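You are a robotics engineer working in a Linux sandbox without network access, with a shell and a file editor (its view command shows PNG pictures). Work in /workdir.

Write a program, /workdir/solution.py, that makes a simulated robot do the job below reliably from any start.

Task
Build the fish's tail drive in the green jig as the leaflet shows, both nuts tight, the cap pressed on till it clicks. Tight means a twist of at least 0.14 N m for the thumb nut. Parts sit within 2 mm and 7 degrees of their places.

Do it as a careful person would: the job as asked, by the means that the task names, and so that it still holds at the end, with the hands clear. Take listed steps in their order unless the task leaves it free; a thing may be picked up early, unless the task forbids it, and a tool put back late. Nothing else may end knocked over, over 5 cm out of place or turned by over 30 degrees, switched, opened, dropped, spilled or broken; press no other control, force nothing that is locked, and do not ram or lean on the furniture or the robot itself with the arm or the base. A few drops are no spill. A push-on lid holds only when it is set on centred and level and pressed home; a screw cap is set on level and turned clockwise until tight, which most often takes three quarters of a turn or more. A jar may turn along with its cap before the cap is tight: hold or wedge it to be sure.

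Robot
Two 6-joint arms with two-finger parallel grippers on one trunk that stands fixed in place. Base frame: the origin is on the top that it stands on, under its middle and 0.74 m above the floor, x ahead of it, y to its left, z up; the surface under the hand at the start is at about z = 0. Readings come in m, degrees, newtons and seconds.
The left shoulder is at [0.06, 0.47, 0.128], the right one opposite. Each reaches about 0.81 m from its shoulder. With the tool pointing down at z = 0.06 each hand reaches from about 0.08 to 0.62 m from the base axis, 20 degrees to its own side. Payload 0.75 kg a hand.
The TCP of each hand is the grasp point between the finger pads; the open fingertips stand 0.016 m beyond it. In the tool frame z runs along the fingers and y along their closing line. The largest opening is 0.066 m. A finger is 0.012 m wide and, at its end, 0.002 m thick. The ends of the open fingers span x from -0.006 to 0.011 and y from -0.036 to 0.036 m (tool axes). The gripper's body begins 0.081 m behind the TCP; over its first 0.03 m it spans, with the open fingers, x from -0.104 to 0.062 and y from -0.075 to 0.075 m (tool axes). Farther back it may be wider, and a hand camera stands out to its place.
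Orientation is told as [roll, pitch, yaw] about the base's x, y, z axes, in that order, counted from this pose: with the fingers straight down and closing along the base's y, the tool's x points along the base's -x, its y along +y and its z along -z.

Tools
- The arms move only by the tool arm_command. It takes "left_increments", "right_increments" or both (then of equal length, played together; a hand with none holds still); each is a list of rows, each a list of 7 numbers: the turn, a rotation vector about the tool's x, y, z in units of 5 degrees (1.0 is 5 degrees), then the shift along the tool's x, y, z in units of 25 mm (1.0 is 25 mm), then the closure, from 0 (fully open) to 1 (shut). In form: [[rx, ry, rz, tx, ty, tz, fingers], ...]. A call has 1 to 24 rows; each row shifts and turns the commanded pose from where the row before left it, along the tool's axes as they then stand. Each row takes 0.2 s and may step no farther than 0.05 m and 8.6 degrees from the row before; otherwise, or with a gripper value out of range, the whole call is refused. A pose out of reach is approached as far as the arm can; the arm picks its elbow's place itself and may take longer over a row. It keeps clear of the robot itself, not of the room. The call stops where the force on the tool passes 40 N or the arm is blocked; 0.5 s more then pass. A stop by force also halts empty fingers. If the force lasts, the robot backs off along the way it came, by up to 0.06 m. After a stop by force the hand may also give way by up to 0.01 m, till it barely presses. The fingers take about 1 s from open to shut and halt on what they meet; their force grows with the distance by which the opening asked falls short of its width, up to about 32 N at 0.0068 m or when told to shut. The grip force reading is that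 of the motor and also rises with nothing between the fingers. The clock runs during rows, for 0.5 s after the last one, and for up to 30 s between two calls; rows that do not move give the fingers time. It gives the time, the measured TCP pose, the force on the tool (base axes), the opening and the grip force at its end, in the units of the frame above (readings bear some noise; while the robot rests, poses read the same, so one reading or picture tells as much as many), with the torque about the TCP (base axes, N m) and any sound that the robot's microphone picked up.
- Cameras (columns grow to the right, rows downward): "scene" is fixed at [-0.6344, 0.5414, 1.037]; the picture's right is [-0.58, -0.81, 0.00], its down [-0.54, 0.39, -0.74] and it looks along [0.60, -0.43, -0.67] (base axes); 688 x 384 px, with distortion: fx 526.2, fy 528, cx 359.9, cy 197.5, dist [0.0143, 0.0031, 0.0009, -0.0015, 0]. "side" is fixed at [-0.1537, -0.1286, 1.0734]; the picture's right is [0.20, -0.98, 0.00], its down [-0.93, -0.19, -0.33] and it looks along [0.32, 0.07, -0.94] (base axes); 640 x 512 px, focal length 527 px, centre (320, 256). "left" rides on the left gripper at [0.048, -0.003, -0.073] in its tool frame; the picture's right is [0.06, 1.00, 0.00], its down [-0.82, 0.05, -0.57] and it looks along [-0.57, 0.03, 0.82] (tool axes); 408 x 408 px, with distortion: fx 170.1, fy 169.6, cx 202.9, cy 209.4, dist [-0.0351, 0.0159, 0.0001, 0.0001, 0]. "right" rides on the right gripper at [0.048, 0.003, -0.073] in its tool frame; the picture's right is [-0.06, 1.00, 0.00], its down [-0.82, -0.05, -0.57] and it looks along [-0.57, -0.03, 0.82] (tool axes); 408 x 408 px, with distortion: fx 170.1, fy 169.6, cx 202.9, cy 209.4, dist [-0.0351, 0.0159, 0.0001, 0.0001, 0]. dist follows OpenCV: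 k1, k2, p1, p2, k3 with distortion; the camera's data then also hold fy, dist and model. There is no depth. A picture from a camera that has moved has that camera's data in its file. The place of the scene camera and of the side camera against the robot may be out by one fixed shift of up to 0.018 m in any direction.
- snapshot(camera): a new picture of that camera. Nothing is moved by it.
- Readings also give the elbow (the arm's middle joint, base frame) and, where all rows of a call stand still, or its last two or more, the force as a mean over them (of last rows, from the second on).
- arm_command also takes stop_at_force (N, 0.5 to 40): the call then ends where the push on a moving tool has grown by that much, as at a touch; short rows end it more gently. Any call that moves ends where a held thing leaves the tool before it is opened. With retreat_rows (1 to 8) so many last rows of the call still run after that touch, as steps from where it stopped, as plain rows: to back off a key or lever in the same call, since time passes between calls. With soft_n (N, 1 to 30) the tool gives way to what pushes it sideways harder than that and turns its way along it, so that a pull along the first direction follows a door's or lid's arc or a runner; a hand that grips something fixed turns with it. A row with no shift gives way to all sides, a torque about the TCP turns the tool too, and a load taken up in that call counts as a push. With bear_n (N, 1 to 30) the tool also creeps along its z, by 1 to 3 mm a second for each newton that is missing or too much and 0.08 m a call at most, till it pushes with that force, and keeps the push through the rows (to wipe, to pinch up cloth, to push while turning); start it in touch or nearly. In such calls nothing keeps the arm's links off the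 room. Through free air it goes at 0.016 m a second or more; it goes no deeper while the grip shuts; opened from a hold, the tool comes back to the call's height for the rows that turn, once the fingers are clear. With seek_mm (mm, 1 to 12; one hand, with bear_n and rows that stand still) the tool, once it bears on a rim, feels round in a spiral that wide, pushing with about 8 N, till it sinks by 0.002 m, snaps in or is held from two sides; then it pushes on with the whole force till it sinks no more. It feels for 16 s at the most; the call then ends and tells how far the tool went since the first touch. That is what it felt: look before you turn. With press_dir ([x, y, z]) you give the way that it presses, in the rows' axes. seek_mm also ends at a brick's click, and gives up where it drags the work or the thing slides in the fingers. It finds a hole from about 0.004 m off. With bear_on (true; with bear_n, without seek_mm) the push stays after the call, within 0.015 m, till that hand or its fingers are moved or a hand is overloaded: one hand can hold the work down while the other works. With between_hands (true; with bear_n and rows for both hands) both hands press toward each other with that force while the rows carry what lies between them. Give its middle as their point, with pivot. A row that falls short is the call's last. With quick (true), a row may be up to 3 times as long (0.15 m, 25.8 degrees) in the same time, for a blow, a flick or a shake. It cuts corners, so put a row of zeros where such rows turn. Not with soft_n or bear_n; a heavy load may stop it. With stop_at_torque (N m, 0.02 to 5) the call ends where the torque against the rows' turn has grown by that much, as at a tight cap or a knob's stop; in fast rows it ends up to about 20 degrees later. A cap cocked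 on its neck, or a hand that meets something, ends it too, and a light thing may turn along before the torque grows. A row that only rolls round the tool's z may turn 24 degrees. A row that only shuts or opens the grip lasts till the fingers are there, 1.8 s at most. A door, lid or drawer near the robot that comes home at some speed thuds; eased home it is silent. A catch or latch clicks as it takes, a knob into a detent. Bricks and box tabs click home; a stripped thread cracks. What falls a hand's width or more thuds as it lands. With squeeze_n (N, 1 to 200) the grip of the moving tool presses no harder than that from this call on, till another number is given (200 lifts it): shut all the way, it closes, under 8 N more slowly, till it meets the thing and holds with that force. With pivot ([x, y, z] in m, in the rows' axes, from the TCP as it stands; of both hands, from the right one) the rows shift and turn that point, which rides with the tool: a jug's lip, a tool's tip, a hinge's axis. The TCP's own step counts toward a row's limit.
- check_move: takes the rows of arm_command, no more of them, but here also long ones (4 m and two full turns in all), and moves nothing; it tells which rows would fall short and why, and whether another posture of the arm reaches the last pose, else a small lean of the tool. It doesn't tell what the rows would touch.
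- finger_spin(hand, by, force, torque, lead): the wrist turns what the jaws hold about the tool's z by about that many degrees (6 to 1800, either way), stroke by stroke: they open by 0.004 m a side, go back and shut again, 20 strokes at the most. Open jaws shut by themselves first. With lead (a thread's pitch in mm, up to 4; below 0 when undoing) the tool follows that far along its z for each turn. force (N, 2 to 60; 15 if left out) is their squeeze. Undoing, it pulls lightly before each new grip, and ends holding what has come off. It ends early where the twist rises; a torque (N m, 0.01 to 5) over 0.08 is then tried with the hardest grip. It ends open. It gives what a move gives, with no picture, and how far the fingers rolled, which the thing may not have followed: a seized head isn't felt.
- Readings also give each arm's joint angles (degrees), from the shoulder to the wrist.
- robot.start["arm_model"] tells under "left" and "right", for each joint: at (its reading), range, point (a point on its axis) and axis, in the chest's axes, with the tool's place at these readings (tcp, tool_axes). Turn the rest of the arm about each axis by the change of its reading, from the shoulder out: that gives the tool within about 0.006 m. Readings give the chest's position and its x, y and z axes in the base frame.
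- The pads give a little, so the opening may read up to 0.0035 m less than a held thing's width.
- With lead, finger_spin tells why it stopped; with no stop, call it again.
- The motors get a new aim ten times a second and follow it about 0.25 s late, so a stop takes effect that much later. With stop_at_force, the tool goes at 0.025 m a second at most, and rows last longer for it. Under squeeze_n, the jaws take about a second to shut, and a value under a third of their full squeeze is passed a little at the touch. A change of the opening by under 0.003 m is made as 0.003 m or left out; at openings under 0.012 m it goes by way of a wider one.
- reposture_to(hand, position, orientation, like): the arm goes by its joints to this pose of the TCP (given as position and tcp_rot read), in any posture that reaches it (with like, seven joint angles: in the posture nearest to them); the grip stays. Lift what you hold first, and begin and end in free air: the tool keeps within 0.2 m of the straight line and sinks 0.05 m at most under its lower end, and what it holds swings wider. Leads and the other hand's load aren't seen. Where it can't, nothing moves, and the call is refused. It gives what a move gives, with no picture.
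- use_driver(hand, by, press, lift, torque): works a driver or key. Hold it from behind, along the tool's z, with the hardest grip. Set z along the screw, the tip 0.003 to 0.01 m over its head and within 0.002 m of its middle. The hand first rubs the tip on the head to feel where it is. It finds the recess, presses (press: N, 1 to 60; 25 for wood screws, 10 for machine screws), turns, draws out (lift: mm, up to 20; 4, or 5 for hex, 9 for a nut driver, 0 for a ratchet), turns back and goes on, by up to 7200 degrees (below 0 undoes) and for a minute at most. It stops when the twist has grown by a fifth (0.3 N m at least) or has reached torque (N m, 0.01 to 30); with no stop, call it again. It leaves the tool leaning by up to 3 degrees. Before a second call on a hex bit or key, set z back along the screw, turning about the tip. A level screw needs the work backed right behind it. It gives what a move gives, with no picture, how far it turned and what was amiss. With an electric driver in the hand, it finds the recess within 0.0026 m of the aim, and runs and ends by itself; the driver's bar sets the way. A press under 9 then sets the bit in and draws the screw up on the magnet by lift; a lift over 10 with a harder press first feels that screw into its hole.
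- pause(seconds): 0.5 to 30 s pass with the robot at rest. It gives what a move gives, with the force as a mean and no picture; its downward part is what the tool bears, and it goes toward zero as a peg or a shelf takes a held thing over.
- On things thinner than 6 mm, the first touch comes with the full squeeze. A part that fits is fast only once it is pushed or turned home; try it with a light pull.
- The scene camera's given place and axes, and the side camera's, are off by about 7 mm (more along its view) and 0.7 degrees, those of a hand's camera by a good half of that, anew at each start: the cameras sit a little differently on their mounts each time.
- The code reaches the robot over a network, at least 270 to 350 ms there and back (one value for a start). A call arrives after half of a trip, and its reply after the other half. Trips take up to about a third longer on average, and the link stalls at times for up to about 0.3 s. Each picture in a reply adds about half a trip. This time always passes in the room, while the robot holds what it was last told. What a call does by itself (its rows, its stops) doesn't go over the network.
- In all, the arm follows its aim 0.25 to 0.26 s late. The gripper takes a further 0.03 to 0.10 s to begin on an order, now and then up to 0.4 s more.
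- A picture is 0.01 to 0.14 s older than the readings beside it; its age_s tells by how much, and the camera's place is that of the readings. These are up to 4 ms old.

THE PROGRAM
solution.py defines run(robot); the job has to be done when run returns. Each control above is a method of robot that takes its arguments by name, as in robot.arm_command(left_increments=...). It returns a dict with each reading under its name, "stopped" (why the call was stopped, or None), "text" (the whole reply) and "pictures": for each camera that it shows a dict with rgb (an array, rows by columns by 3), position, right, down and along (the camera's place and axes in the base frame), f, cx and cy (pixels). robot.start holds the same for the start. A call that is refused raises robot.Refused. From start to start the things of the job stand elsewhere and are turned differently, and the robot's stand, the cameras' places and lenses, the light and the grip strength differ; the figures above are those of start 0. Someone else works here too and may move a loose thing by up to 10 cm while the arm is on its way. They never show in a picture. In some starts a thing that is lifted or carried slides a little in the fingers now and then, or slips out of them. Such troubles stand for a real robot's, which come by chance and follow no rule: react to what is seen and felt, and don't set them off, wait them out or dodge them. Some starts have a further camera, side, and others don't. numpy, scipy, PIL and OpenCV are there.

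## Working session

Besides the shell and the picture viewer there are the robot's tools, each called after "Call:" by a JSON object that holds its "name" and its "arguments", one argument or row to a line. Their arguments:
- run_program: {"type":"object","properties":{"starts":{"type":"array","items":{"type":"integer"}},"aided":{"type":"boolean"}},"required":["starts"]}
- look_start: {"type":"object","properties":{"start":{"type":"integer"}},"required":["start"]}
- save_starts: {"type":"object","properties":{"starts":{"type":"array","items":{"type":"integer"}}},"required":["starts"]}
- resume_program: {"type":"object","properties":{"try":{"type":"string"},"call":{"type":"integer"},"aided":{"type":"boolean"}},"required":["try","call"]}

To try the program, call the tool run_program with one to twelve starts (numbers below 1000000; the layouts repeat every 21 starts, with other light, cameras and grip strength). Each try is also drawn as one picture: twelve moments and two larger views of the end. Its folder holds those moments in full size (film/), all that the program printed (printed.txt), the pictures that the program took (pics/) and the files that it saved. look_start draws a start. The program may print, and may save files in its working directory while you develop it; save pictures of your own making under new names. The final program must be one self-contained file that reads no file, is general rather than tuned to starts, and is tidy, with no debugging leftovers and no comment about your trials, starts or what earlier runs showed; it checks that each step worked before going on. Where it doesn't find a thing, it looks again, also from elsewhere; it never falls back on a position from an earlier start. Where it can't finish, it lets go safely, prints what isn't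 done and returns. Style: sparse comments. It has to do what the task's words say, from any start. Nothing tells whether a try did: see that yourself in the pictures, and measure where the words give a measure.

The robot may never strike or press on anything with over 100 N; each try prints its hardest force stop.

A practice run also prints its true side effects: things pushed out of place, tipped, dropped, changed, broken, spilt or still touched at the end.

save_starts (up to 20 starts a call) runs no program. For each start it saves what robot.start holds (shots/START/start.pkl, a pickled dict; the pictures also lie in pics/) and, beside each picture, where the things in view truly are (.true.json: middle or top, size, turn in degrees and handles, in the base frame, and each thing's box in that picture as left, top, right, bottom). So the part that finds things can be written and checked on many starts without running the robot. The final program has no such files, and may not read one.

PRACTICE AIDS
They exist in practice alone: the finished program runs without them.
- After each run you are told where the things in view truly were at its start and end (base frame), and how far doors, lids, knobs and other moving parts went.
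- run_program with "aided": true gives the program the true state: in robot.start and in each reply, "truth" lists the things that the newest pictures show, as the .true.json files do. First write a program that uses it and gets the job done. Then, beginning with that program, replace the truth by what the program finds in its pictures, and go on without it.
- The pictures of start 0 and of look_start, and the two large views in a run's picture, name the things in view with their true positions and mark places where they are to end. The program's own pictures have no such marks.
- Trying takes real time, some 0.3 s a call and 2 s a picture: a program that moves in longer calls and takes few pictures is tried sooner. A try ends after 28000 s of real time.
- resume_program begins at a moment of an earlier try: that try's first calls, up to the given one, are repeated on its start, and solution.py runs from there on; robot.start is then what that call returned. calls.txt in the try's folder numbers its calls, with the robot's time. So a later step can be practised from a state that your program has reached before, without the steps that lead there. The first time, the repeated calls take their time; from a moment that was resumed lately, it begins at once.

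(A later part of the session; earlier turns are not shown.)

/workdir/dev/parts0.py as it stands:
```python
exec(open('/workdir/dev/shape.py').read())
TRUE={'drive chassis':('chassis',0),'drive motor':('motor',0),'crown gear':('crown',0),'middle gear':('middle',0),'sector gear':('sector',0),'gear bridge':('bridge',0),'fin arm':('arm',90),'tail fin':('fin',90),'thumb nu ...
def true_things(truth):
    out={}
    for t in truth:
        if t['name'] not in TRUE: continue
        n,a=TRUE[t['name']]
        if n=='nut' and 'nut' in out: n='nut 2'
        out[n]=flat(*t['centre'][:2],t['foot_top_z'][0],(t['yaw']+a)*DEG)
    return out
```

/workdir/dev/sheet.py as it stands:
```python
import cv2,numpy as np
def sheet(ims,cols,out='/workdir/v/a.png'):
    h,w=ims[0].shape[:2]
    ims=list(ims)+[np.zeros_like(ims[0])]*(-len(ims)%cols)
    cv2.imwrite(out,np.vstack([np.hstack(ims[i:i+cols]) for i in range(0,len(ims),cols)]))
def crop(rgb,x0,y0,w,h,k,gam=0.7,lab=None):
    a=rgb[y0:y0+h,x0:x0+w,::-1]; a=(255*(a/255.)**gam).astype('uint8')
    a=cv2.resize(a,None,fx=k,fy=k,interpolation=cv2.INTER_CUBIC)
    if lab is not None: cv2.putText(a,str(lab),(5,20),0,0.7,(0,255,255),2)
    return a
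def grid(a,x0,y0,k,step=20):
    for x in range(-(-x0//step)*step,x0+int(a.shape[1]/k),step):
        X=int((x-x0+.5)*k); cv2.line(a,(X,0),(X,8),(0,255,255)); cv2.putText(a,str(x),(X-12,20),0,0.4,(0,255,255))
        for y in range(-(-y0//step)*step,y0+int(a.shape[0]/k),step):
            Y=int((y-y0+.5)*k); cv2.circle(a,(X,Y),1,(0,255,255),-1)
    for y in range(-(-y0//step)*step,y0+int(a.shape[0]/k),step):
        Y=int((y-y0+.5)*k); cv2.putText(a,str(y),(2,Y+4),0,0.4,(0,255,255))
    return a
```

```bash
cd /workdir; cat src/f_chain.py src/g_arm.py src/h_sight.py
```

```text
# ---------------------------------------------------------------- kinematics

JOINTS = [0, 1, 3, 4, 5, 6]


def pointing_down(position, yaw):
    return pose(spin(yaw) @ DOWN, position)


def heading(T):
    return yaw_of(T[:3, :3] @ DOWN)


class Chain:
    def __init__(self, model, chest):
        self.rest = np.array(model['at'])[JOINTS] * DEG
        self.limits = np.array(model['range'])[JOINTS].T * DEG
        self.points = np.array(model['point'])[JOINTS] + [0, 0, chest[2]]
        self.axes = np.array(model['axis'])[JOINTS]
        self.axes /= np.linalg.norm(self.axes, axis=1)[:, None]
        u, _, vt = np.linalg.svd(np.array(model['tool_axes']).T)
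        self.end = pose(u @ vt, np.add(model['tcp'], [0, 0, chest[2]]))
        self.base = self.points[1]

    def links(self, q):
        """The tool's pose, and the direction and a point of each joint's axis."""
        R, t, axes, points = np.eye(3), np.zeros(3), [], []
        for axis, point, angle in zip(self.axes, self.points, q - self.rest):
            axes.append(R @ axis)
            points.append(R @ point + t)
            R = R @ turn(axis * angle)
            t = points[-1] - R @ point
        return pose(R, t) @ self.end, np.array(axes), np.array(points)

    def tool(self, q):
        return self.links(q)[0]

    def torques(self, q):
        """Gravity's torque on each joint."""
        T, axes, points = self.links(q)
        masses = [(1, 0.8, 0.3 * points[1] + 0.7 * points[2]), (2, 0.35, 0.5 * (points[2] + points[3])),
                  (3, 0.4, 0.5 * (points[3] + points[4])), (4, 0.8, 0.6 * points[4] + 0.4 * T[:3, 3])]
        levers = np.array([sum((m * (c - points[j]) for link, m, c in masses if link >= j), np.zeros(3))
                           for j in range(6)])
        return 9.81 * (axes[:, 1] * levers[:, 0] - axes[:, 0] * levers[:, 1])

    def refine(self, goal, q):
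        q = np.array(q, float)
        for _ in range(30):
            T, axes, points = self.links(q)
            error = np.r_[goal[:3, 3] - T[:3, 3], cv2.Rodrigues(goal[:3, :3] @ T[:3, :3].T)[0].ravel()]
            if norm(error) < 2e-5:
                return q
            J = np.vstack([np.cross(axes, T[:3, 3] - points).T, axes.T])
            step = np.linalg.solve(J.T @ J + 1e-7 * np.eye(6), J.T @ error)
            q += step * min(1, 0.5 / np.abs(step).max())
        return None

    def solve(self, goal, margin=3 * DEG):
        """Joint angles for a pose with the elbow up and the wrist bent down, or None."""
        wrist = goal[:3, 3] - norm(self.end[:3, 3] - self.points[4]) * goal[:3, 2] - self.base
        if norm(wrist) > norm(self.points[2] - self.base) + norm(self.points[4] - self.points[2]) - 0.008:
            return None
        q = np.array([np.arctan2(wrist[1], wrist[0]) * self.axes[0, 2], 0.2, 1.4, 0, 1.54, 0])
        x_axis = self.tool(q)[:3, :3].T @ goal[:3, 0]
        q[5] = np.arctan2(x_axis[1], x_axis[0]) * (self.axes[5] @ self.end[:3, 2])
        q = self.refine(goal, q)
        if q is None:
            return None
        q[5] = wrap(q[5])
        return q if self.allows(q, margin) and q[4] > 15 * DEG else None

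    def allows(self, q, margin=2 * DEG):
        return bool(np.all(q > self.limits[0] + margin) and np.all(q < self.limits[1] - margin))


# ---------------------------------------------------------------- arms

OPEN = 66 * MM
TIP = 15.8 * MM
# Spread of an arm's errors: joint offsets, joint sag for each N m, and the tool's pose on the wrist.
ARM_ERRORS = np.r_[np.array([1.5, 1.5, 1.5, 3, 3, 3, 0.001, 0.1, 0.2, 0.7, 0.7, 0.001]) * DEG,
                   np.array([0.5, 0.4, 1.0]) * MM, np.full(3, 0.2 * DEG)]


class Trouble(Exception):
    """A step did not work out."""


class Arm:
    """Tracks the pose an arm was told to hold, and the pose at which its tool truly is."""

    def __init__(self, rig, hand):
        self.rig, self.hand = rig, hand
        start = rig.robot.start
        self.chain = Chain(start['arm_model'][hand], start['chest position'])
        self.errors = np.zeros(18)
        self.take(start)
        self.mount, self.blur, self.table = inv(self.read) @ View(start['pictures'][hand]).given, 0.8, None
        self.closure, self.load = 1 - min(self.gap / OPEN, 1), None
        self.lose_aim()

    def take(self, reply):
        angles = Rotation.from_euler('xyz', reply[self.hand + '_tcp_rot'], degrees=True)
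        self.read = pose(angles.as_matrix() @ DOWN, reply[self.hand + '_position'])
        q = np.array(reply[self.hand + '_joint angles'])[JOINTS] * DEG
        exact = self.chain.refine(self.read, q)
        self.q = exact if exact is not None and np.abs(exact - q).max() < DEG else q
        self.gap = reply[self.hand + '_finger_gap']
        self.force = np.array(reply[self.hand + '_ft_force'])

    def true(self, q, errors=None):
        errors = self.errors if errors is None else errors
        return self.chain.tool(q + errors[:6] + errors[6:12] * self.chain.torques(q)) @ twist(errors[12:])

    @property
    def tool(self):
        return self.true(self.q)

    def joints(self, goal, near=None):
        """The readings at which the tool truly has that pose, or None."""
        goal = goal @ inv(twist(self.errors[12:]))
        q = self.chain.solve(goal) if near is None else self.chain.refine(goal, near + self.errors[:6])
        if q is None:
            return None
        q = q - self.errors[:6] - self.errors[6:12] * self.chain.torques(q)
        return q if self.chain.allows(q) else None

    def lag(self, q, direction):
        """How far each joint's aim leads its reading when it moves that way, or is best left at rest (0)."""
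        load = self.chain.torques(q)[1]
        middle = np.array([0, -0.12 - 0.125 * load, -0.45, 0, 0, 0]) * DEG
        width = np.array([0.14, 0.15 + 0.08 * abs(load), 0.42, 0.18, 0.22, 0.25]) * DEG
        return middle + direction * width

    def lose_aim(self):
        self.aim_q = self.q + self.lag(self.q, 0)
        self.aim, self.synced = self.chain.tool(self.aim_q), False

    def sync(self):
        """Makes the aim known again; for free air only."""
        if not self.synced:
            self.aim_q = self.q + self.lag(self.q, 0)
            self.aim = self.chain.tool(self.aim_q)
            angles = Rotation.from_matrix(self.aim[:3, :3] @ DOWN).as_euler('xyz', degrees=True)
            self.rig.call('reposture_to', hand=self.hand, position=self.aim[:3, 3].tolist(),
                          orientation=angles.tolist(), like=np.insert(self.q / DEG, 2, 0).tolist())
            self.synced = True

    def rows(self, aims):
        rows, last = [], self.aim
        for q in aims:
            T = self.chain.tool(q)
            step = untwist(inv(last) @ T)
            rows.append([*(step[3:] / (5 * DEG)).tolist(), *(step[:3] / 0.025).tolist(), float(self.closure)])
            last = T
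        return rows

    def send(self, aims, **options):
        """One row for each set of joint aims."""
        for first in range(0, len(aims), 24):
            batch = aims[first:first + 24]
            reply = self.rig.call('arm_command', **{self.hand + '_increments': self.rows(batch)}, **options)
            fault = reply['stopped'] or next((key for key in reply if 'out of reach' in key), None)
            if fault:
                self.lose_aim()
                raise Trouble(f'the {self.hand} arm stopped: {fault}')
            self.aim_q, self.aim = batch[-1], self.chain.tool(batch[-1])

    def paced(self, aims, speed):
        """Rows along joint aims that start and end gently."""
        aims = np.array([self.aim_q, *aims])
        aims = np.concatenate([np.linspace(a, b, int(np.abs(b - a).max() / (4 * DEG)) + 2)[:-1]
                               for a, b in zip(aims, aims[1:])] + [aims[-1:]])
        tools = [self.chain.tool(q) for q in aims]
        steps = [untwist(inv(a) @ b) for a, b in zip(tools, tools[1:])]
        times = np.cumsum([0] + [max(norm(s[:3]) / (0.2 * speed), norm(s[3:]) / (7.5 * DEG), 1e-9) for s in steps])
        count = int(np.ceil(times[-1])) + (2 if times[-1] > 1 else 0)
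        paces = np.minimum(np.minimum(np.arange(count) + 1, count - np.arange(count)) * 0.36, 1)
        at = np.cumsum(paces) / paces.sum() * times[-1]
        return list(np.stack([np.interp(at, times, column) for column in aims.T], 1))

    def follow(self, path, speed=0.15, free=True):
        """Moves through joint readings, leading each joint by its play, and comes to rest."""
        aims, last = [], self.q
        for q in path:
            aims.append(q + self.lag(q, np.clip((q - last) / (0.1 * DEG), -1, 1)))
            last = q
        first = self.q + self.lag(self.q, np.clip((path[0] - self.q) / (0.3 * DEG), -1, 1))
        self.send([first] + self.paced([first] + aims, speed) + [aims[-1], last + self.lag(last, 0)])
        # The aim wanders a little with every call; in free air the readings tell where to.
        drift = self.read[:3, 3] - self.chain.tool(last)[:3, 3]
        if free and norm(drift) < 4 * MM:
            q = self.chain.refine(shift(*drift / 2) @ self.aim, self.aim_q)
            if q is not None:
                self.aim_q, self.aim = q, self.chain.tool(q)

    def line(self, goal):
        """Joint readings along a straight line to the goal, or None."""
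        here, q, path = self.tool, self.q, []
        step = np.r_[goal[:3, 3] - here[:3, 3], turn_vector(goal[:3, :3] @ here[:3, :3].T)]
        count = int(max(norm(step[:3]) / 0.015, norm(step[3:]) / (5 * DEG))) + 1
        for part in np.arange(1, count + 1) / count:
            q = self.joints(pose(turn(step[3:] * part) @ here[:3, :3], here[:3, 3] + step[:3] * part), q)
            if q is None:
                return None
            path.append(q)
        return path

    def straight(self, goal, speed=0.06, free=True):
        path = self.line(goal)
        if path is None:
            raise Trouble(f'out of the {self.hand} arm\'s reach')
        self.follow(path, speed, free)

    def miss(self, goal, point=(0, 0, TIP)):
        """The shift of a point of the tool, and the turn, that are still to go."""
        here = self.tool
        return np.r_[apply(goal, point) - apply(here, point), turn_vector(goal[:3, :3] @ here[:3, :3].T)]

    def set_gap(self, gap, **options):
        self.closure = float(np.clip(1 - gap / OPEN, 0, 1))
        self.send([self.aim_q] * 2, **options)


class Rig:
    """The robot's two arms."""

    def __init__(self, robot):
        self.robot, self.reply = robot, robot.start
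        self.arms = [Arm(self, hand) for hand in ('left', 'right')]

    def call(self, control, **arguments):
        try:
            self.reply = getattr(self.robot, control)(**arguments)
        except self.robot.Refused as refusal:
            raise Trouble(f'{control} was refused: {refusal}') from None
        for arm in self.arms:
            arm.take(self.reply)
        return self.reply

    def other(self, arm):
        return self.arms[arm is self.arms[0]]


# ---------------------------------------------------------------- sight

def doubt(across, height, tilt, yaw):
    return np.array([across * MM, across * MM, height * MM, tilt * DEG, tilt * DEG, yaw * DEG])


class Body:
    """Meshes that move as one. Its pose is in the base frame, or in the tool's while it is held."""

    def __init__(self, members, pose, sigma=None, held=False):
        self.members = members if isinstance(members, list) else [(members, np.eye(4))]
        self.pose, self.sigma, self.held = pose, sigma, held


def look(arm):
    try:
        reply = arm.rig.robot.snapshot(camera=arm.hand)
    except arm.rig.robot.Refused as refusal:
        raise Trouble(f'no picture: {refusal}') from None
    view = View(reply['pictures'][arm.hand])
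    view.arm, view.q, view.gap = arm, arm.q, arm.gap
    return register(view)


def register(view):
    """Gives the view what is known by now of its arm and camera."""
    arm = view.arm
    view.tool = arm.true(view.q)
    view.pose, view.blur = view.tool @ arm.mount, arm.blur
    if arm.table is not getattr(view, 'table', None):
        view.table, view.maps = arm.table, {}
    quads = np.concatenate([apply(T, mesh.faces) for mesh, T in zip(FINGERS, finger_poses(arm.mount, view.gap))])
    index, _ = raster(view, quads, (0, 0, view.w, view.h), 1)
    view.free = cv2.erode((index == 0).astype(np.float32), np.ones((5, 5), np.uint8))
    return view


def finger_poses(mount, gap):
    return [inv(mount) @ shift(y=side * gap / 2) for side in (1, -1)]


def calibrate_camera(arm, views):
    """Finds how the camera sits, and how sharp it is, from the fingers in its pictures."""
    sigma, nominal = doubt(3, 5, 0.35, 0.35), arm.mount

    def mount(x):
        return shift(*x[:3]) @ nominal @ pose(turn(x[3:]))

    def likeness(x):
        return np.mean([match.share(0) + match.share(1) for match in (shot.match(x) for shot in shots)])

    shots = [Shot(view, FINGERS, lambda x, gap=view.gap: finger_poses(mount(x), gap), (0, 1), (0, 130, view.w, 270))
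             for view in views]
    x = max((fit([shot], sigma, None, (16, 11, 7, 4, 2))[0] for shot in shots), key=likeness)
    x = fit(shots, sigma, x, (2, 1))[0]
    scores = {}
    for blur in (0.5, 0.75, 1.0, 1.3, 1.7):
        for view in views:
            view.blur = blur
        scores[blur] = likeness(x)
    arm.mount, arm.blur = mount(x), max(scores, key=scores.get)
    return scores[arm.blur] / 2


class Sighting:
    """Fits bodies, and the tool's own small error, to a view. Only the first `framed` bodies set the window."""

    def __init__(self, view, bodies, framed=1, tool=doubt(0.7, 0.7, 0.2, 0.2), coarse=(), scales=(2, 1)):
        self.view, self.bodies = view, bodies
        self.meshes = [mesh for body in bodies for mesh, _ in body.members] + FINGERS
        self.firsts = np.cumsum([0] + [len(body.members) for body in bodies])
        loose = [body for body in bodies if body.sigma is not None]
        self.slots = [7 + 7 * loose.index(body) if body in loose else None for body in bodies]
        # Each loose body also gets a shift along the line of sight, as one picture tells depth badly.
        spreads = [tool, [1.5 * MM]] + [s for body in loose for s in (body.sigma, [1.2 * MM])]
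        self.prior = block_diag(*(s if np.ndim(s) == 2 else np.diag(np.square(s)) for s in spreads))
        self.shot = Shot(view, self.meshes, self.poses, range(self.firsts[framed]))
        self.x, self.H = np.zeros(len(self.prior)), None
        if coarse:
            self.shot.view = painted(view, self.meshes[:self.firsts[framed]])
            self.refine(coarse)
            self.shot.view = view
        self.refine(scales)

    def refine(self, scales):
        self.x, self.H = fit([self.shot], self.prior, self.x, scales)

    def placed(self, k, x=None):
        x = self.x if x is None else x
        slot = self.slots[k]
        return self.bodies[k].pose @ twist(x[slot:slot + 6]) if slot else self.bodies[k].pose

    def poses(self, x):
        mount = self.view.arm.mount
        eyes = inv(self.view.tool @ twist(x[:6]) @ mount), inv(mount)
        frames = [eyes[body.held] @ self.placed(k, x) for k, body in enumerate(self.bodies)]
        for T, slot in zip(frames, self.slots):
            if slot:
                T[:3, 3] *= 1 + x[slot + 6] / norm(T[:3, 3])
        return [T @ local for T, body in zip(frames, self.bodies) for _, local in body.members] \
            + finger_poses(mount, self.view.gap + x[6])

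    def seen(self, k=0):
        """The body's pose as this arm would have it from here."""
        return self.view.tool @ inv(self.view.tool @ twist(self.x[:6])) @ self.placed(k)

    def share(self, k=0, member=0):
        return self.shot.last.share(self.firsts[k] + member) if self.shot.last else 0.0

    def spread(self, k=0):
        """Covariance of a body's pose."""
        cut = slice(self.slots[k], self.slots[k] + 6)
        return np.linalg.inv(self.H + np.linalg.inv(self.prior))[cut, cut]

    def tool_weight(self):
        """Whitens the error of the tool's pose as the picture alone tells it."""
        H = self.H + block_diag(np.zeros((6, 6)), np.linalg.inv(self.prior[6:, 6:]))
        H = H[:6, :6] - H[:6, 6:] @ np.linalg.solve(H[6:, 6:], H[6:, :6])
        spread = np.linalg.inv(H / 4 + np.diag(doubt(50, 50, 10, 10) ** -2.0)) + np.diag(doubt(0.2, 0.2, 0.06, 0.06) ** 2)
        return np.linalg.inv(np.linalg.cholesky(spread))


def coarse_scales(view, body):
    mesh = body.members[0][0]
    where = (view.tool @ body.pose if body.held else body.pose)[:3, 3]
    size = norm(mesh.high - mesh.low) * view.f / norm(view.pose[:3, 3] - where)
    return sorted({int(np.clip(size / parts, 2, 12)) for parts in (18, 36)}, reverse=True)


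class Calibration:
    """The arms' errors and the jig's pose, from all sightings of the jig."""

    def __init__(self, arms, jig):
        self.arms, self.first, self.jig = arms, jig, jig
        self.x, self.records = np.zeros(3 + 18 * len(arms)), {}
        self.sigma = np.r_[0.05, 0.05, 0.3, np.tile(ARM_ERRORS, len(arms))]
        self.spread = np.diag(self.sigma ** 2)

    def add(self, sighting, jig):
        """Takes a sighting in which the jig was held fixed at that pose."""
        view = sighting.view
        self.records[view.arm.hand, view.q.tobytes()] = \
            view.arm, view.q, inv(jig) @ view.tool @ twist(sighting.x[:6]), sighting.tool_weight()

    def slots(self, arm):
        return np.r_[:3, 3 + 18 * self.arms.index(arm) + np.arange(18)]

    def in_jig(self, arm, q, x):
        return inv(self.first @ flat(x[0], x[1], 0, x[2])) @ arm.true(q, x[3:])

    def solve(self, rounds=3):
        for _ in range(rounds):
            H, g = np.diag(self.sigma ** -2.0), -self.x / self.sigma ** 2
            for arm, q, T, weight in self.records.values():
                slots = self.slots(arm)
                r, J = jacobian(lambda x: weight @ untwist(inv(T) @ self.in_jig(arm, q, x)), self.x[slots])
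                trust = 1 / (1 + r @ r / 12)
                H[np.ix_(slots, slots)] += trust * J.T @ J
                g[slots] -= trust * J.T @ r
            self.spread = np.linalg.inv(H)
            self.x = self.x + self.spread @ g
        self.jig = self.first @ flat(self.x[0], self.x[1], 0, self.x[2])
        for arm in self.arms:
            arm.errors = self.x[self.slots(arm)[3:]]

    def tool_doubt(self, arm, q):
        """How far the tool may be from where it is reckoned, against the jig."""
        slots = self.slots(arm)
        T = self.in_jig(arm, q, self.x[slots])
        J = jacobian(lambda x: untwist(inv(T) @ self.in_jig(arm, q, x)), self.x[slots])[1]
        return np.hypot(np.sqrt(np.diag(J @ self.spread[np.ix_(slots, slots)] @ J.T)), doubt(0.4, 0.4, 0.15, 0.15))


def blobs(view, paint, height):
    """Outlines on a level at that height of the patches of one paint."""
    mask = (paint_map(view, paint) * view.free > 0.5).astype(np.uint8)
    count, labels = cv2.connectedComponents(cv2.morphologyEx(mask, cv2.MORPH_CLOSE, np.ones((3, 3), np.uint8)))
    v, u = np.nonzero(labels)
    rays = np.c_[(u - view.cx) / view.f, (v - view.cy) / view.f, np.ones(len(u))] @ view.pose[:3, :3].T
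    fall = -rays[:, 2] / np.linalg.norm(rays, axis=1)
    depth = (view.pose[2, 3] - height) / np.maximum(-rays[:, 2], 1e-3)
    spots, areas = view.pose[:2, 3] + rays[:, :2] * depth[:, None], (depth / view.f) ** 2 / np.maximum(-rays[:, 2], 1e-3)
    order = np.argsort(labels[v, u], kind='stable')
    for k in np.split(order, np.flatnonzero(np.diff(labels[v, u][order])) + 1):
        if len(k) >= 4 and fall[k].mean() > 0.5:
            yield spots[k], areas[k].sum()


def visible(view, body):
    """The part of a body that lies in the picture and is not hidden by the fingers."""
    local = apply(inv(view.pose) @ body.pose, body.members[0][0].cloud)
    u, v = view.project(local).round().clip(-1, 9999).astype(int).T
    inside = (local[:, 2] > 0.02) & (u >= 0) & (v >= 0) & (u < view.w) & (v < view.h)
    return view.free[v[inside], u[inside]].sum() / len(local)
```

```bash
cd /workdir; cat src/i_space.py src/j_survey.py dev/harness.py dev/lib.py
```

```text
# ---------------------------------------------------------------- free space

FLOOR = 0.068
# Rails, hand camera, rear bracket and wrist, as corners in the tool frame.
HAND = [(-32, -77, -112, 32, 77, -79), (25, -15, -100, 63, 15, -62), (-106, -28, -170, -20, 28, -92),
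        (-35, -35, -230, 35, 35, -110)]
FINGER = [(-4.5, 0, 8, 10, 5, 16), (-8, 0, -2, 12, 9.5, 8), (-13, 0, -16, 15, 16, -2), (-21, 0, -38, 19, 26, -16),
          (-26, 4, -84, 28, 26, -38)]


def column(x, y, radius, z0, z1):
    return np.concatenate([lift(circle(radius, 14, x, y), z) for z in np.arange(z0, z1 + 0.001, 0.015)])


def box_distance(points, low, high):
    outside = np.maximum(np.maximum(low[:, None] - points, points - high[:, None]), 0)
    return np.sqrt((outside ** 2).sum(2).min()) if len(points) else 1.0


def line_distance(points, a, b):
    along = np.clip((points - a) @ (b - a) / ((b - a) @ (b - a)), 0, 1)
    return np.sqrt(((points - a - along[:, None] * (b - a)) ** 2).sum(1).min())


class Space:
    """Clearance of one arm, with its jaws at some gap and what they hold, from a cloud of obstacles."""

    def __init__(self, arm, clouds, gap, load=None):
        self.arm, self.load = arm, load
        other = arm.rig.other(arm)
        T, _, joints = other.chain.links(other.q)
        limbs = [np.linspace(a, b, 12) for a, b in zip(joints[1:], [*joints[2:], T[:3, 3]])]
        self.limbs = np.concatenate(limbs)
        post = [column(0, 0, 0.05, 0, 0.03), column(0, 0, 0.025, 0.045, 0.55)]
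        self.points = np.concatenate([*post, *clouds])
        self.tall = self.points[self.points[:, 2] > 0.08]
        self.foot = column(*arm.chain.base[:2], 0.07, 0, 0.15)
        fingers = np.array(FINGER) * MM + np.array([0, 1, 0, 0, 1, 0]) * gap / 2
        boxes = np.concatenate([np.array(HAND) * MM, fingers, fingers[:, [0, 4, 2, 3, 1, 5]] * [1, -1, 1, 1, -1, 1]])
        self.low, self.high = boxes[:, :3], boxes[:, 3:]

    def clearance(self, q):
        T, _, joints = self.arm.chain.links(q + self.arm.errors[:6])
        local = apply(inv(T), np.concatenate([self.points, self.foot]))
        near = local[(np.abs(local[:, :2]) < 0.16).all(1) & (local[:, 2] < 0.06)]
        gaps = [box_distance(near, self.low, self.high),
                box_distance(apply(inv(T), self.limbs), self.low, self.high) - 0.11,
                line_distance(self.tall, joints[1], joints[2]) - 0.055,
                line_distance(self.tall, joints[2], joints[4]) - 0.035]
        if self.load:
            mesh, grip = self.load
            gaps.append(box_distance(apply(inv(grip), local), mesh.low[None], mesh.high[None]))
        return min(gaps)

    def lowest(self, T):
        ends = [apply(T, [[0, 0.04, TIP], [0, -0.04, TIP]])]
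        if self.load:
            ends.append(apply(T @ self.load[1], self.load[0].points))
        return np.concatenate(ends)[:, 2].min()

    def passable(self, q0, q1, margin, floor):
        count = int(np.abs((q1 - q0) * [0.5, 0.5, 0.4, 0.2, 0.2, 0.12]).sum() / 0.015) + 1
        parts = (np.arange(count) + 1) / count
        return all(self.clearance(q) > margin and self.lowest(self.arm.true(q)) > floor
                   for q in (q0 + (q1 - q0) * part for part in parts[np.argsort(parts * 7.3 % 1)]))

    def route(self, q0, q1, margin=0.02):
        """Joint readings that lead from q0 to q1 round the obstacles, or None."""
        margin = min(margin, 0.85 * self.clearance(q0), 0.85 * self.clearance(q1))
        floor = min(FLOOR, *(self.lowest(self.arm.true(q)) for q in (q0, q1))) - 0.006
        if self.passable(q0, q1, margin, floor):
            return [q1]
        weight = np.array([0.5, 0.4, 0.3, 0.2, 0.2, 0.06])
        random = np.random.default_rng(0)
        trees = [([q0], [-1]), ([q1], [-1])]
        for attempt in range(700):
            q = self.waypoint(q0, q1, random, min(1.0, 0.25 + attempt / 150))
            if q is None or self.clearance(q) < margin:
                continue
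            joined = []
            for nodes, parents in trees:
                order = np.argsort([norm((q - node) * weight) for node in nodes])
                parent = next((k for k in order[:3] if self.passable(nodes[k], q, margin, floor)), None)
                if parent is not None:
                    nodes.append(q)
                    parents.append(parent)
                    joined.append(len(nodes) - 1)
            if len(joined) == 2:
                halves = []
                for (nodes, parents), k in zip(trees, joined):
                    halves.append([])
                    while k >= 0:
                        halves[-1].append(nodes[k])
                        k = parents[k]
                return self.shortened(halves[0][::-1] + halves[1][1:], margin, floor)
        return None

    def waypoint(self, q0, q1, random, stray):
        part = random.choice([0.0, 1.0, random.random(), random.random()])
        q = q0 + (q1 - q0) * part
        q[5] += random.normal() * stray
        T = self.arm.true(q)
        place = T[:3, 3] + np.r_[random.normal(size=2) * 0.1 * stray, random.random() * 0.25 * stray ** 0.5]
        q = self.arm.joints(pointing_down(place, heading(T)), q)
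        return q if q is not None and place[2] < 0.32 and q[2] > 0.2 and q[4] > 0.3 else None

    def shortened(self, path, margin, floor):
        kept = [0]
        while kept[-1] < len(path) - 1:
            kept.append(next(k for k in range(len(path) - 1, kept[-1], -1)
                             if k == kept[-1] + 1 or self.passable(path[kept[-1]], path[k], margin, floor)))
        return [path[k] for k in kept[1:]]

    def above(self, T):
        """That pose, lifted to the height for travel."""
        return shift(z=max(FLOOR - self.lowest(T), 0)) @ T

    def go(self, goal, speed=0.15):
        """Up, across and down to a pose."""
        arm = self.arm
        over = self.above(goal)
        q1 = arm.joints(over)
        if q1 is None:
            raise Trouble(f'out of the {arm.hand} arm\'s reach')
        if self.lowest(arm.tool) < FLOOR - 0.008:
            arm.straight(self.above(arm.tool))
        arm.sync()
        path = self.route(arm.q, q1)
        if path is None:
            raise Trouble(f'no way for the {arm.hand} arm')
        for q in path:
            arm.follow([q], speed)
        if over[2, 3] > goal[2, 3] + MM:
            arm.straight(goal)


# ---------------------------------------------------------------- survey

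# Places and headings, for the left arm, from which its half of the table is looked at.
STATIONS = [(0.22, 0.39, -90), (0.31, 0.30, -20), (0.22, 0.24, -90), (0.09, 0.22, -175), (0.20, 0.10, -110),
            (0.28, 0.12, 20)]
HIGH = 0.24


class Table:
    """Knows where things are, and moves the arms among them."""

    def __init__(self, robot):
        self.rig = Rig(robot)
        self.arms = self.rig.arms
        self.things, self.views, self.calibration = {}, [], None

    def side(self, arm):
        return np.sign(arm.chain.base[1])

    def space(self, arm, gap=None, without=()):
        clouds = [apply(T, MESH[name.split()[0]].cloud) for name, T in self.things.items()
                  if name not in without and not (arm.load and arm.load[0] == name)]
        load = arm.load and (MESH[arm.load[0].split()[0]], arm.load[1])
        return Space(arm, clouds, arm.gap if gap is None else gap, load)

    def park(self, arm):
        home = pointing_down(arm.chain.base + [0.2, 0, 0.13], 0)
        if norm(arm.tool[:3, 3] - home[:3, 3]) > 0.03:
            self.space(arm).go(home, 0.2)

    def use(self, arm):
        self.park(self.rig.other(arm))
        return arm

    def tour(self, arm, stations):
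        views = []
        for x, y, yaw in stations:
            goal = pointing_down((x, self.side(arm) * y, HIGH), self.side(arm) * yaw * DEG)
            self.space(arm).go(goal, 0.2)
            views.append(look(arm))
        self.views += views
        return views

    def find_jig(self, view):
        mesh, best = MESH['jig'], None
        for spots, area in blobs(view, 'green', 0.01):
            if 0.005 < area < 0.025 and norm(spots.mean(0)) < 0.36:
                long = np.linalg.eigh(np.cov(spots.T))[1][:, 1]
                guess = flat(*spots.mean(0), 0, np.arctan2(long[1], long[0]))
                sighting = self.sight_jig(view, search(view, mesh, guess, 0.03, 60 * DEG)[0][1], doubt(15, 15, 3, 3))
                if sighting and (not best or sighting.share() > best.share()):
                    best = sighting
        return best

    def sight_jig(self, view, T, sigma):
        body = Body(MESH['jig'], T)
        if visible(view, body) < 0.45:
            return None
        sighting = Sighting(view, [body], tool=sigma, coarse=coarse_scales(view, body), scales=(3, 2, 1))
        return sighting if sighting.share() > 0.5 else None

    def calibrate_by(self, view):
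        """Adds a view of the empty jig to the calibration."""
        known = self.calibration
        sigma = known and known.tool_doubt(view.arm, view.q)
        if known and norm(sigma[3:]) < 1.5 * DEG:
            sighting = self.sight_jig(register(view), known.jig, 3 * sigma)
        else:
            sighting = self.find_jig(register(view))
        if sighting:
            jig = sighting.bodies[0].pose
            self.calibration = known = known or Calibration(self.arms, jig)
            known.add(sighting, jig @ flat(0, 0, 0, np.pi * (abs(wrap(yaw_of(jig) - yaw_of(known.jig))) > np.pi / 2)))
            known.solve()
            self.things['jig'] = known.jig
        return sighting

    def survey(self):
        for arm in self.arms:
            arm.sync()
            out = arm.tool[:2, 3] - arm.chain.base[:2]
            place = arm.chain.base[:2] + out * min(1, 0.45 / norm(out))
            self.space(arm).go(pointing_down((*place, HIGH), heading(arm.tool)))
        for arm in self.arms[::-1]:
            views = self.tour(self.use(arm), STATIONS)
            calibrate_camera(arm, views[:4])
            arm.table = table_tone([register(view) for view in views])
            for view in views[::-1]:
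                self.calibrate_by(view)

    def circle_jig(self, arm):
        """Close looks at the jig with the wrist turned many ways."""
        jig = self.things['jig'][:3, 3]
        toward = np.arctan2(*(jig - arm.chain.base)[1::-1])
        for angle, z in ((-140, 0.15), (-70, 0.11), (0, 0.14), (70, 0.11), (140, 0.15)):
            yaw = toward + angle * DEG
            goal = pointing_down(jig + spin(yaw) @ [0.01, 0, z], yaw)
            q, space = arm.joints(goal), self.space(arm)
            if q is not None and space.clearance(q) > 0.025:
                space.go(goal)
                self.views.append(look(arm))
                self.calibrate_by(self.views[-1])
# dev logging around the real code
exec(open('/workdir/dev/lib.py').read()); exec(open('/workdir/dev/parts0.py').read())
U=np.r_[[1e3]*3,[1/DEG]*3]
LOG=[]; NOTE=['']; CALLS=[0]
class Spy:
    def __init__(s,robot): s.r=robot; s.start=robot.start; s.Refused=robot.Refused; s.truth=robot.start.get('truth'); s.time=robot.start['time']
    def __getattr__(s,name):
        f=getattr(s.r,name)
        def call(**kw):
            CALLS[0]+=1
            r=f(**kw)
            if name=='snapshot': s.picture=r['pictures'][kw['camera']]; s.truth=r.get('truth') or s.truth
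            s.time=r.get('time',s.time)
            return r
        return call
_look=look
def look(arm):
    v=_look(arm); r=arm.rig.robot; v.n=len(LOG)
    LOG.append(dict(pic=r.picture,hand=arm.hand,q=arm.q,gap=arm.gap,truth=r.truth,note=NOTE[0],call=CALLS[0],load=arm.load)); return v
def draw(s,name=None,k=2):
    v=s.view; a=overlay(v,list(zip(s.meshes,s.poses(s.x))),(0,0,408,408),k,0.7,'%d %s'%(v.n,NOTE[0]),0.45)
    cv2.imwrite(name or 'ov_%03d.jpg'%v.n,a)
def dump(job):
    pickle.dump(dict(log=LOG,moves=MOVES,start=job.rig.robot.start,arms={a.hand:dict(errors=a.errors,mount=a.mount,blur=a.blur,table=a.table) for a in job.arms},things=job.things),open('log.pkl','wb'))
def save_state(job,name):
    c=job.calibration
    st=dict(arms=[{k:v for k,v in vars(a).items() if k!='rig'} for a in job.arms],
            job={k:v for k,v in vars(job).items() if k not in('rig','arms','views','calibration') and not callable(v)},
            cal={**{k:v for k,v in vars(c).items() if k not in('arms','records')},'records':{k:(v[0].hand,*v[1:]) for k,v in c.records.items()}})
    for a in st['arms']: a['chain']=vars(a['chain'])
    st['start']=job.rig.robot.start; st['call']=CALLS[0]
    pickle.dump(st,open('state_%s.pkl'%name,'wb')); print('STATE',name,'call',CALLS[0],'t=%.0f'%job.rig.robot.time)
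def load_state(job,path):
    st=pickle.load(open(path,'rb'))
    for a,d in zip(job.arms,st['arms']):
        d=dict(d); vars(a.chain).update(d.pop('chain')); vars(a).update(d); a.take(job.rig.robot.start)
    vars(job).update(st['job']); c=job.calibration=Calibration(job.arms,st['cal']['first']); vars(c).update(st['cal'])
    c.records={k:(job.arms[v[0]=='right'],*v[1:]) for k,v in c.records.items()}
def resume(robot,run,name,cls=None):
    import os
    d=glob.glob('/workdir/runs/%s_*'%run)[0]; spy=Spy.__new__(Spy); spy.r=robot; spy.Refused=robot.Refused; spy.time=0
    st=pickle.load(open(d+'/state_%s.pkl'%name,'rb'))
    spy.start=dict(st.get('start') or pickle.load(open(d+'/log.pkl','rb'))['start']); spy.truth=spy.start.get('truth')
    CALLS[0]=st.get('call',55)
    r=spy.pause(seconds=.5); spy.start.update({k:v for k,v in r.items() if k not in('pictures','truth','arm_model')})
    job=(cls or Table)(spy); load_state(job,d+'/state_%s.pkl'%name); return job
MOVES=[]
_send=Arm.send
def send(self,aims,**kw):
    q0=self.q
    try: _send(self,aims,**kw)
    finally: MOVES.append(dict(hand=self.hand,aims=np.array(aims),q0=q0,q=self.q,force=self.force,note=NOTE[0],call=CALLS[0],torque=self.rig.reply.get(self.hand+'_moment')))
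Arm.send=send
import glob,pickle,sys,time,inspect
sys.path.insert(0,'/workdir/dev')
from sheet import *
for _f in sorted(glob.glob('/workdir/src/*.py')): exec(compile(open(_f).read(),_f,'exec'))
np.set_printoptions(precision=2,suppress=True,linewidth=200)
def snaps(run): return [l for l in pickle.load(open(sorted(glob.glob('/workdir/runs/%s*/log.pkl'%run))[0],'rb'))['log'] if l['tag']=='snap']
def truth_pose(l,name,near=None):
    c=[t for t in l['truth'] if t['name']==name]
    if near is not None: c.sort(key=lambda t:norm(np.array(t['centre'][:2])-near))
    t=c[0]; return flat(t['centre'][0],t['centre'][1],t['foot_top_z'][0],t['yaw']*DEG)
def overlay(view,bodies,window,k=4,gam=0.6,lab=None,alpha=0.6):
    x0,y0,w,h=window
    a=crop(view.rgb.clip(0,255),x0,y0,w,h,k,gam,lab)
    quads=np.concatenate([apply(T,m.faces) for m,T in bodies])
    idx,_=raster(view,quads,window,k)
    labs=np.r_[0,np.concatenate([1+1000*i+np.argmax(m.shading>0.999,1) for i,(m,T) in enumerate(bodies)])][idx]
    e=np.zeros(idx.shape,bool); e[:,:-1]|=labs[:,:-1]!=labs[:,1:]; e[:-1]|=labs[:-1]!=labs[1:]
    a[e]=(a[e]*(1-alpha)+alpha*np.array([0,255,255])).astype('uint8')
    return a
```

```bash
cd /workdir; cat dev/exp1.py
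```

```text
# first physical trials
PAD=3.4*MM
# seat in the chassis, fingertips' place in the part, width, height at which it first meets something
PARTS={'chassis':((0,0,0,0),(0,0,2),52,5.5),'crown':((-12.5,0,4,0),(0,0,5.8),10.5,12.2),'motor':((-40.9,0,4,0),(-4.9,0,3),20,7.7),
 'middle':((7.5,0,10.9,0),(0,0,5.8),10.5,12.8),'sector':((34.5,0,18.5,0),(0,0,7),12.6,10.2),'bridge':((0,0,28.9,0),(0,0,0),24,23.3),
 'nut':((-71,0,35,0),(0,0,5),21,12),'nut 2':((71,0,35,0),(0,0,5),21,12),'arm':((34.5,0,36.3,90),(0,0,1.5),16,16),'cap':((34.5,0,45,0),(0,0,3),14,7.3)}
def mesh_of(n): return MESH[n.split()[0]]
def seat(n): s=PARTS[n][0]; return flat(s[0]*MM,s[1]*MM,s[2]*MM,s[3]*DEG)
def hold(n,yaw):
    return shift(*np.array(PARTS[n][1])*MM)@pose(spin(yaw)@DOWN)@shift(0 if 'nut' in n else -PAD,0,-TIP)
def level(T): return flat(*T[:3,3],yaw_of(T))
def P(*a): print(*a,flush=True)
def phase(view,bodies,k,period,**kw):
    s=Sighting(view,bodies,**kw)
    if period:
        e=np.eye(len(s.x))[s.slots[k]+5]; w=s.shot.frame(s.x)
        s.x=s.x+e*max(np.arange(-2,3)*period/5,key=lambda a:s.shot.match(s.x+a*e,1,w).gain()); s.refine((1,))
    return s
PERIOD={'crown':2*np.pi/28,'middle':2*np.pi/32}
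def sight_loose(job,a,n,wide=True):
    v=look(a); T=job.things[n]; m=mesh_of(n)
    if wide: T=search(v,m,T,0.012,0 if n in('crown','middle','nut','nut 2','cap') else 24*DEG)[0][1]
    b=Body(m,T,doubt(3,.7,.3,10))
    s=phase(v,[b],0,PERIOD.get(n),coarse=coarse_scales(v,b) if wide else (),tool=doubt(.1,.1,.2,.1)); draw(s)
    P(' loose',n,'pic',v.n,'share %.2f'%s.share(),'moved',untwist(inv(job.things[n])@s.seen())*U)
    job.things[n]=level(s.seen()); return s
def pick(job,a,n,yaw,squeeze=200):
    NOTE[0]=n; job.use(a); w=PARTS[n][2]*MM; m=mesh_of(n); H=hold(n,yaw)
    a.sync(); a.set_gap(min(w+0.02,OPEN))
    up=m.high[2]-PARTS[n][1][2]*MM+0.012
    job.space(a).go(shift(z=up)@job.things[n]@H)
    T0=job.things[n]; sight_loose(job,a,n)
    if n in PERIOD or n in('nut','nut 2','cap'): H=flat(0,0,0,yaw_of(T0)-yaw_of(job.things[n]))@H
    g=job.things[n]@H
    a.straight(shift(z=.008)@g); a.straight(g); P(' at grasp, miss',a.miss(g)*U)
    sight_loose(job,a,n,False); g=job.things[n]@H; P(' miss',a.miss(g)*U)
    q0=a.tool; a.set_gap(0,squeeze_n=squeeze); a.send([a.aim_q]*3)
    P(' closed gap %.1f'%(a.gap*1e3),'force',job.rig.reply[a.hand+'_gripper_force'],'tool moved',a.miss(q0)*U)
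    G=inv(a.tool)@job.things[n]; G[1,3]=0; a.load=(n,G)
    a.straight(shift(z=.02)@a.tool); sight_held(job,a)
def sight_held(job,a):
    n,G=a.load; v=look(a); b=Body(mesh_of(n),G,doubt(1.5,1,3,5),True)
    s=phase(v,[b],0,PERIOD.get(n),scales=(3,2,1)); draw(s)
    P(' held',n,'pic',v.n,'share %.2f'%s.share(),'change',s.x[7:13]*U,'sd',np.sqrt(np.diag(s.spread()))*U,'gap',v.gap*1e3,s.x[6]*1e3,'in tool',s.placed(0)[:3,3]*1e3,'tilt %.1f'%(tilt_of(a.tool@s.placed(0))/DEG))
    a.load=(n,s.placed(0))
def built(job): return [(mesh_of(k),inv(job.things['chassis'])@job.things[k]) for k in job.done]
def sight_work(job,a):
    n,G=a.load; v=look(a)
    bodies=[Body(mesh_of(n),G,doubt(.7,.7,1.5,2),True)]+([Body(built(job),job.things['chassis'],doubt(.5,.3,.1,.3))] if job.done else [])+[Body(MESH['jig'],job.things['jig'])]
    s=Sighting(v,bodies,len(bodies),tool=doubt(1.5,1.5,.4,.4),scales=(3,2,1)); draw(s)
    P(' work',n,'pic',v.n,'shares',np.array([s.share(k) for k in range(len(bodies))]),'tool',s.x[:6]*U,'held',s.x[7:13]*U,'chassis',job.done and s.x[14:20]*U)
    a.load=(n,s.placed(0)); return s
def target(job,s,n):
    return s.seen(1)@(shift(z=.010)@flat(0,0,0,np.pi) if n=='chassis' else seat(n))
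def part_miss(a,T): return untwist(inv(T)@a.tool@a.load[1])*U
def hover(job,a,yaw=None):
    n,G=a.load
    T=job.things['jig']@shift(z=.010)@flat(0,0,0,np.pi) if n=='chassis' else job.things['chassis']@seat(n)
    if yaw is not None: T=T@flat(0,0,0,yaw-heading(T@inv(G)))
    job.space(a).go(shift(z=(PARTS[n][3]+{'bridge':6,'arm':9}.get(n,0))*MM+.006)@T@inv(G))
    s=sight_work(job,a); T=target(job,s,n)
    if yaw is not None: T=T@flat(0,0,0,yaw-heading(T@inv(a.load[1])))
    P(' hover miss',part_miss(a,T)); return T
def release(job,a,T):
    n=a.load[0]; job.things[n]=a.tool@a.load[1]; a.set_gap(min(a.gap+.012,OPEN),squeeze_n=200); a.load=None
    a.straight(shift(z=.035)@a.tool)
    v=look(a); others=[Body(built(job),job.things['chassis'],doubt(.5,.3,.1,.3))] if job.done else []
    s=phase(v,[Body(mesh_of(n),job.things[n],doubt(1.5,1.5,2,5))]+others+[Body(MESH['jig'],job.things['jig'])],0,PERIOD.get(n),framed=2+len(others),tool=doubt(1.5,1.5,.4,.4),scales=(3,2,1)); draw(s)
    base=s.placed(1)@(seat(n) if others else shift(z=.010)@flat(0,0,0,np.pi))
    P(' placed',n,'pic',v.n,'share %.2f'%s.share(),'off',untwist(inv(base)@s.placed(0))*U)
    job.things[n]=job.things['chassis']@inv(s.placed(1))@s.placed(0) if others else level(s.placed(0)); job.done.append(n)
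    for t in job.rig.robot.truth:
        if TRUE.get(t['name'],[0])[0]==n.split()[0]: P('   truth',t['centre'],t['yaw'],t['tilt'],t['foot_top_z'])
def lower(job,a,T,over=1.5,off=(0,0)):
    n,G=a.load; g=shift(off[0]*MM,off[1]*MM,0)@T@inv(G)
    a.straight(shift(z=(PARTS[n][3]+2)*MM)@g); P('  above',part_miss(a,T))
    a.straight(shift(z=(PARTS[n][3]-4)*MM)@g,.02); P('  entry',part_miss(a,T),a.force)
    if part_miss(a,T)[2]>PARTS[n][3]-2: return False
    a.straight(shift(z=-over*MM)@g,.03); P('  down ',part_miss(a,T),a.force)
    return True

def wmiss(a,T): return np.r_[((a.tool@a.load[1])[:3,3]-T[:3,3])*1e3]
def raw(a,rows,**kw):
    r=a.rig.call('arm_command',**{a.hand+'_increments':[[*x,a.closure] for x in rows]},**kw); a.lose_aim(); return r
def feel(a,rows=3,**kw):
    t=a.rig.robot.time
    r=a.rig.call('arm_command',**{a.hand+'_increments':[[0]*6+[a.closure]]*rows if isinstance(rows,int) else [[*x,a.closure] for x in rows]},**kw)
    a.lose_aim()
    went=next((v for k,v in r.items() if 'since the first touch' in k),None)
    return '%.1fs'%(a.rig.robot.time-t),(r['stopped'] or '')[27:100],went and np.array(went)*1e3,r.get(a.hand+'_mean force'),[k for k in r if 'sound' in k or 'hear' in k]
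def quiet(f,*a,**k):
    global P
    p=P; P=lambda *a:None
    try: return f(*a,**k)
    finally: P=p
def insert(job,a,T,seek=True,bear=3):
    n,G=a.load; g=T@inv(G); e=PARTS[n][3]
    for k in range(3):
        a.straight(shift(z=(e+3)*MM)@g,.03); m=wmiss(a,T); P('  above',m,part_miss(a,T)[3:])
        if norm(m[:2])<.7: break
    a.straight(shift(z=(e-3.5)*MM)@g,.02); m=wmiss(a,T); P('  entry',m,a.force)
    if m[2]>e-1.5:
        if not seek: return False
        P('  seek',feel(a,bear_n=bear,seek_mm=3),wmiss(a,T))
    else:
        a.straight(shift(z=-1.5*MM)@g,.03); P('  down ',wmiss(a,T),a.force)
    return wmiss(a,T)[2]<2
def rel(job,n,world): return world*DEG-yaw_of(job.things[n])
def radial(a,T): return np.arctan2(*(T[:3,3]-a.chain.base)[1::-1])/DEG
PARTS['sector']=((34.5,0,18.5,0),(0,0,19),8,10.2)
def insert(job,a,T,pecks=3,bear=3,seek=3):
    n,G=a.load; e=PARTS[n][3]
    for k in range(pecks):
        g=T@inv(a.load[1])
        for j in range(3):
            a.straight(shift(z=(e+2.5)*MM)@g,.03); m=wmiss(a,T); P('  above',m,part_miss(a,T)[3:])
            if norm(m[:2])<.7: break
            a.straight(shift(z=(e+7)*MM)@g)
        a.straight(shift(z=(e-3.5)*MM)@g,.02,False); m=wmiss(a,T); P('  entry',m,a.force)
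        if m[2]<e-1.8:
            a.straight(shift(z=-1.5*MM)@g,.03,False); P('  down ',wmiss(a,T),a.force); break
        if k==pecks-1:
            P('  seek',feel(a,bear_n=bear,seek_mm=seek),wmiss(a,T)); break
        a.straight(shift(z=(e+7)*MM)@g); s=sight_work(job,a); T2=target(job,s,n); T=T2@flat(0,0,0,(yaw_of(T)-yaw_of(T2))*(n in ROUND))
    return wmiss(a,T)[2]<2
ROUND=('crown','middle','nut','nut 2','cap')
def place(job,a,yaw=None,**kw):
    n=a.load[0]; T=hover(job,a,yaw); ok=insert(job,a,T,**kw); P(' in',ok)
    if not ok: raise Trouble('not in')
    release(job,a,T); save_state(job,n.replace(' ',''))

PARTS.update({'middle':((7.5,0,11.7,0),(0,0,5.8),10.5,12),'sector':((34.5,0,19.3,0),(0,0,7),12.6,9.4),'bridge':((0,0,28.9,0),(0,0,0),24,18),
 'nut':((-71.1,0,34.8,0),(0,0,5),21,12),'nut 2':((71.1,0,34.8,0),(0,0,5),21,12),'arm':((34.5,0,37,90),(0,0,1.5),16,6.7),'cap':((34.5,0,45.5,0),(0,0,3),14,7.3),'fin':((34.5,0,45.5,90),(0,0,95),1,14)})
```

```bash
cd /workdir; ls runs/034_start46 runs/034_start46/film; cat runs/034_start46/printed.txt | tail -30; cat dev/parts0.py; cat dev/sheet.py; ls v | head -50
```

```text
runs/034_start46:
calls.txt
film
film.png
log.pkl
ov_000.jpg
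ov_001.jpg
ov_002.jpg
ov_003.jpg
ov_004.jpg
pics
printed.txt
solution.py
state_bridge.pkl

runs/034_start46/film:
00_378s.png
01_399s.png
02_399s.png
03_421s.png
04_445s.png
05_445s.png
06_473s.png
07_473s.png
08_499s.png
09_528s.png
10_528s.png
11_528s.png
 loose bridge pic 0 share 0.54 moved [ 0.11 -1.17 -0.43  0.16 -0.28 -0.28]
 at grasp, miss [-0.04  0.77  0.25 -0.31  0.12  0.15]
 loose bridge pic 1 share 0.50 moved [ 0.33  0.09 -0.41  0.   -0.06  0.09]
 miss [-0.15  0.45 -0.16 -0.31  0.12  0.24]
 closed gap 22.8 force 33.0 tool moved [ 0.09 -0.81 -0.6  -0.    0.01  0.01]
 held bridge pic 2 share 0.59 change [-0.95 -0.09 -0.15 -1.96 -0.24 -0.1 ] sd [0.37 0.07 0.71 0.74 0.1  0.03] gap 22.8 0.21854162967409577 in tool [ 2.79  0.1  16.69] tilt 1.9
 work bridge pic 3 shares [0.64 0.83 0.76] tool [-0.12  1.09 -1.67  0.71  0.03  0.07] held [-0.45  0.11 -0.1   1.7   0.1  -0.08] chassis [ 0.27  0.   -0.08  0.07 -0.09 -0.61]
 hover miss [-0.24  0.45 28.09  2.37  0.    0.17]
[ 1.83  0.55 27.75]
  above [-0.03  0.05 20.41] [-0.04 -0.06 -0.29]
  entry [ 0.09 -0.62 16.12] [ -2.6 -11.3  -2.6]
  down  [ 0.01  1.98 12.14] [ 0.7  1.5 14.4]
False
 placed bridge pic 4 share 0.31 off [-0.23  0.11  9.07  0.82 -0.56  0.09]
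   truth [0.165, 0.051, 0.042] -90.0 0 [0.039, 0.045]
STATE bridge call 228 t=528
exec(open('/workdir/dev/shape.py').read())
TRUE={'drive chassis':('chassis',0),'drive motor':('motor',0),'crown gear':('crown',0),'middle gear':('middle',0),'sector gear':('sector',0),'gear bridge':('bridge',0),'fin arm':('arm',90),'tail fin':('fin',90),'thumb nut':('nut',0),'shaft cap':('cap',0),'leaflet':('leaflet',0),'fin stand':('stand',0),'bridge rest':('rest',0)}
def true_things(truth):
    out={}
    for t in truth:
        if t['name'] not in TRUE: continue
        n,a=TRUE[t['name']]
        if n=='nut' and 'nut' in out: n='nut 2'
        out[n]=flat(*t['centre'][:2],t['foot_top_z'][0],(t['yaw']+a)*DEG)
    return out
import cv2,numpy as np
def sheet(ims,cols,out='/workdir/v/a.png'):
    h,w=ims[0].shape[:2]
    ims=list(ims)+[np.zeros_like(ims[0])]*(-len(ims)%cols)
    cv2.imwrite(out,np.vstack([np.hstack(ims[i:i+cols]) for i in range(0,len(ims),cols)]))
def crop(rgb,x0,y0,w,h,k,gam=0.7,lab=None):
    a=rgb[y0:y0+h,x0:x0+w,::-1]; a=(255*(a/255.)**gam).astype('uint8')
    a=cv2.resize(a,None,fx=k,fy=k,interpolation=cv2.INTER_CUBIC)
    if lab is not None: cv2.putText(a,str(lab),(5,20),0,0.7,(0,255,255),2)
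    return a
def grid(a,x0,y0,k,step=20):
    for x in range(-(-x0//step)*step,x0+int(a.shape[1]/k),step):
        X=int((x-x0+.5)*k); cv2.line(a,(X,0),(X,8),(0,255,255)); cv2.putText(a,str(x),(X-12,20),0,0.4,(0,255,255))
        for y in range(-(-y0//step)*step,y0+int(a.shape[0]/k),step):
            Y=int((y-y0+.5)*k); cv2.circle(a,(X,Y),1,(0,255,255),-1)
    for y in range(-(-y0//step)*step,y0+int(a.shape[0]/k),step):
        Y=int((y-y0+.5)*k); cv2.putText(a,str(y),(2,Y+4),0,0.4,(0,255,255))
    return a
a.jpg
a.png
arm.jpg
arm.png
b.png
bridge.jpg
cap.png
chassis.jpg
chassis.png
crown.jpg
crown.png
crown.txt
middle.jpg
middle.png
middle.txt
motor.jpg
motor.png
nut.jpg
nut.png
sector.jpg
sector.png
```

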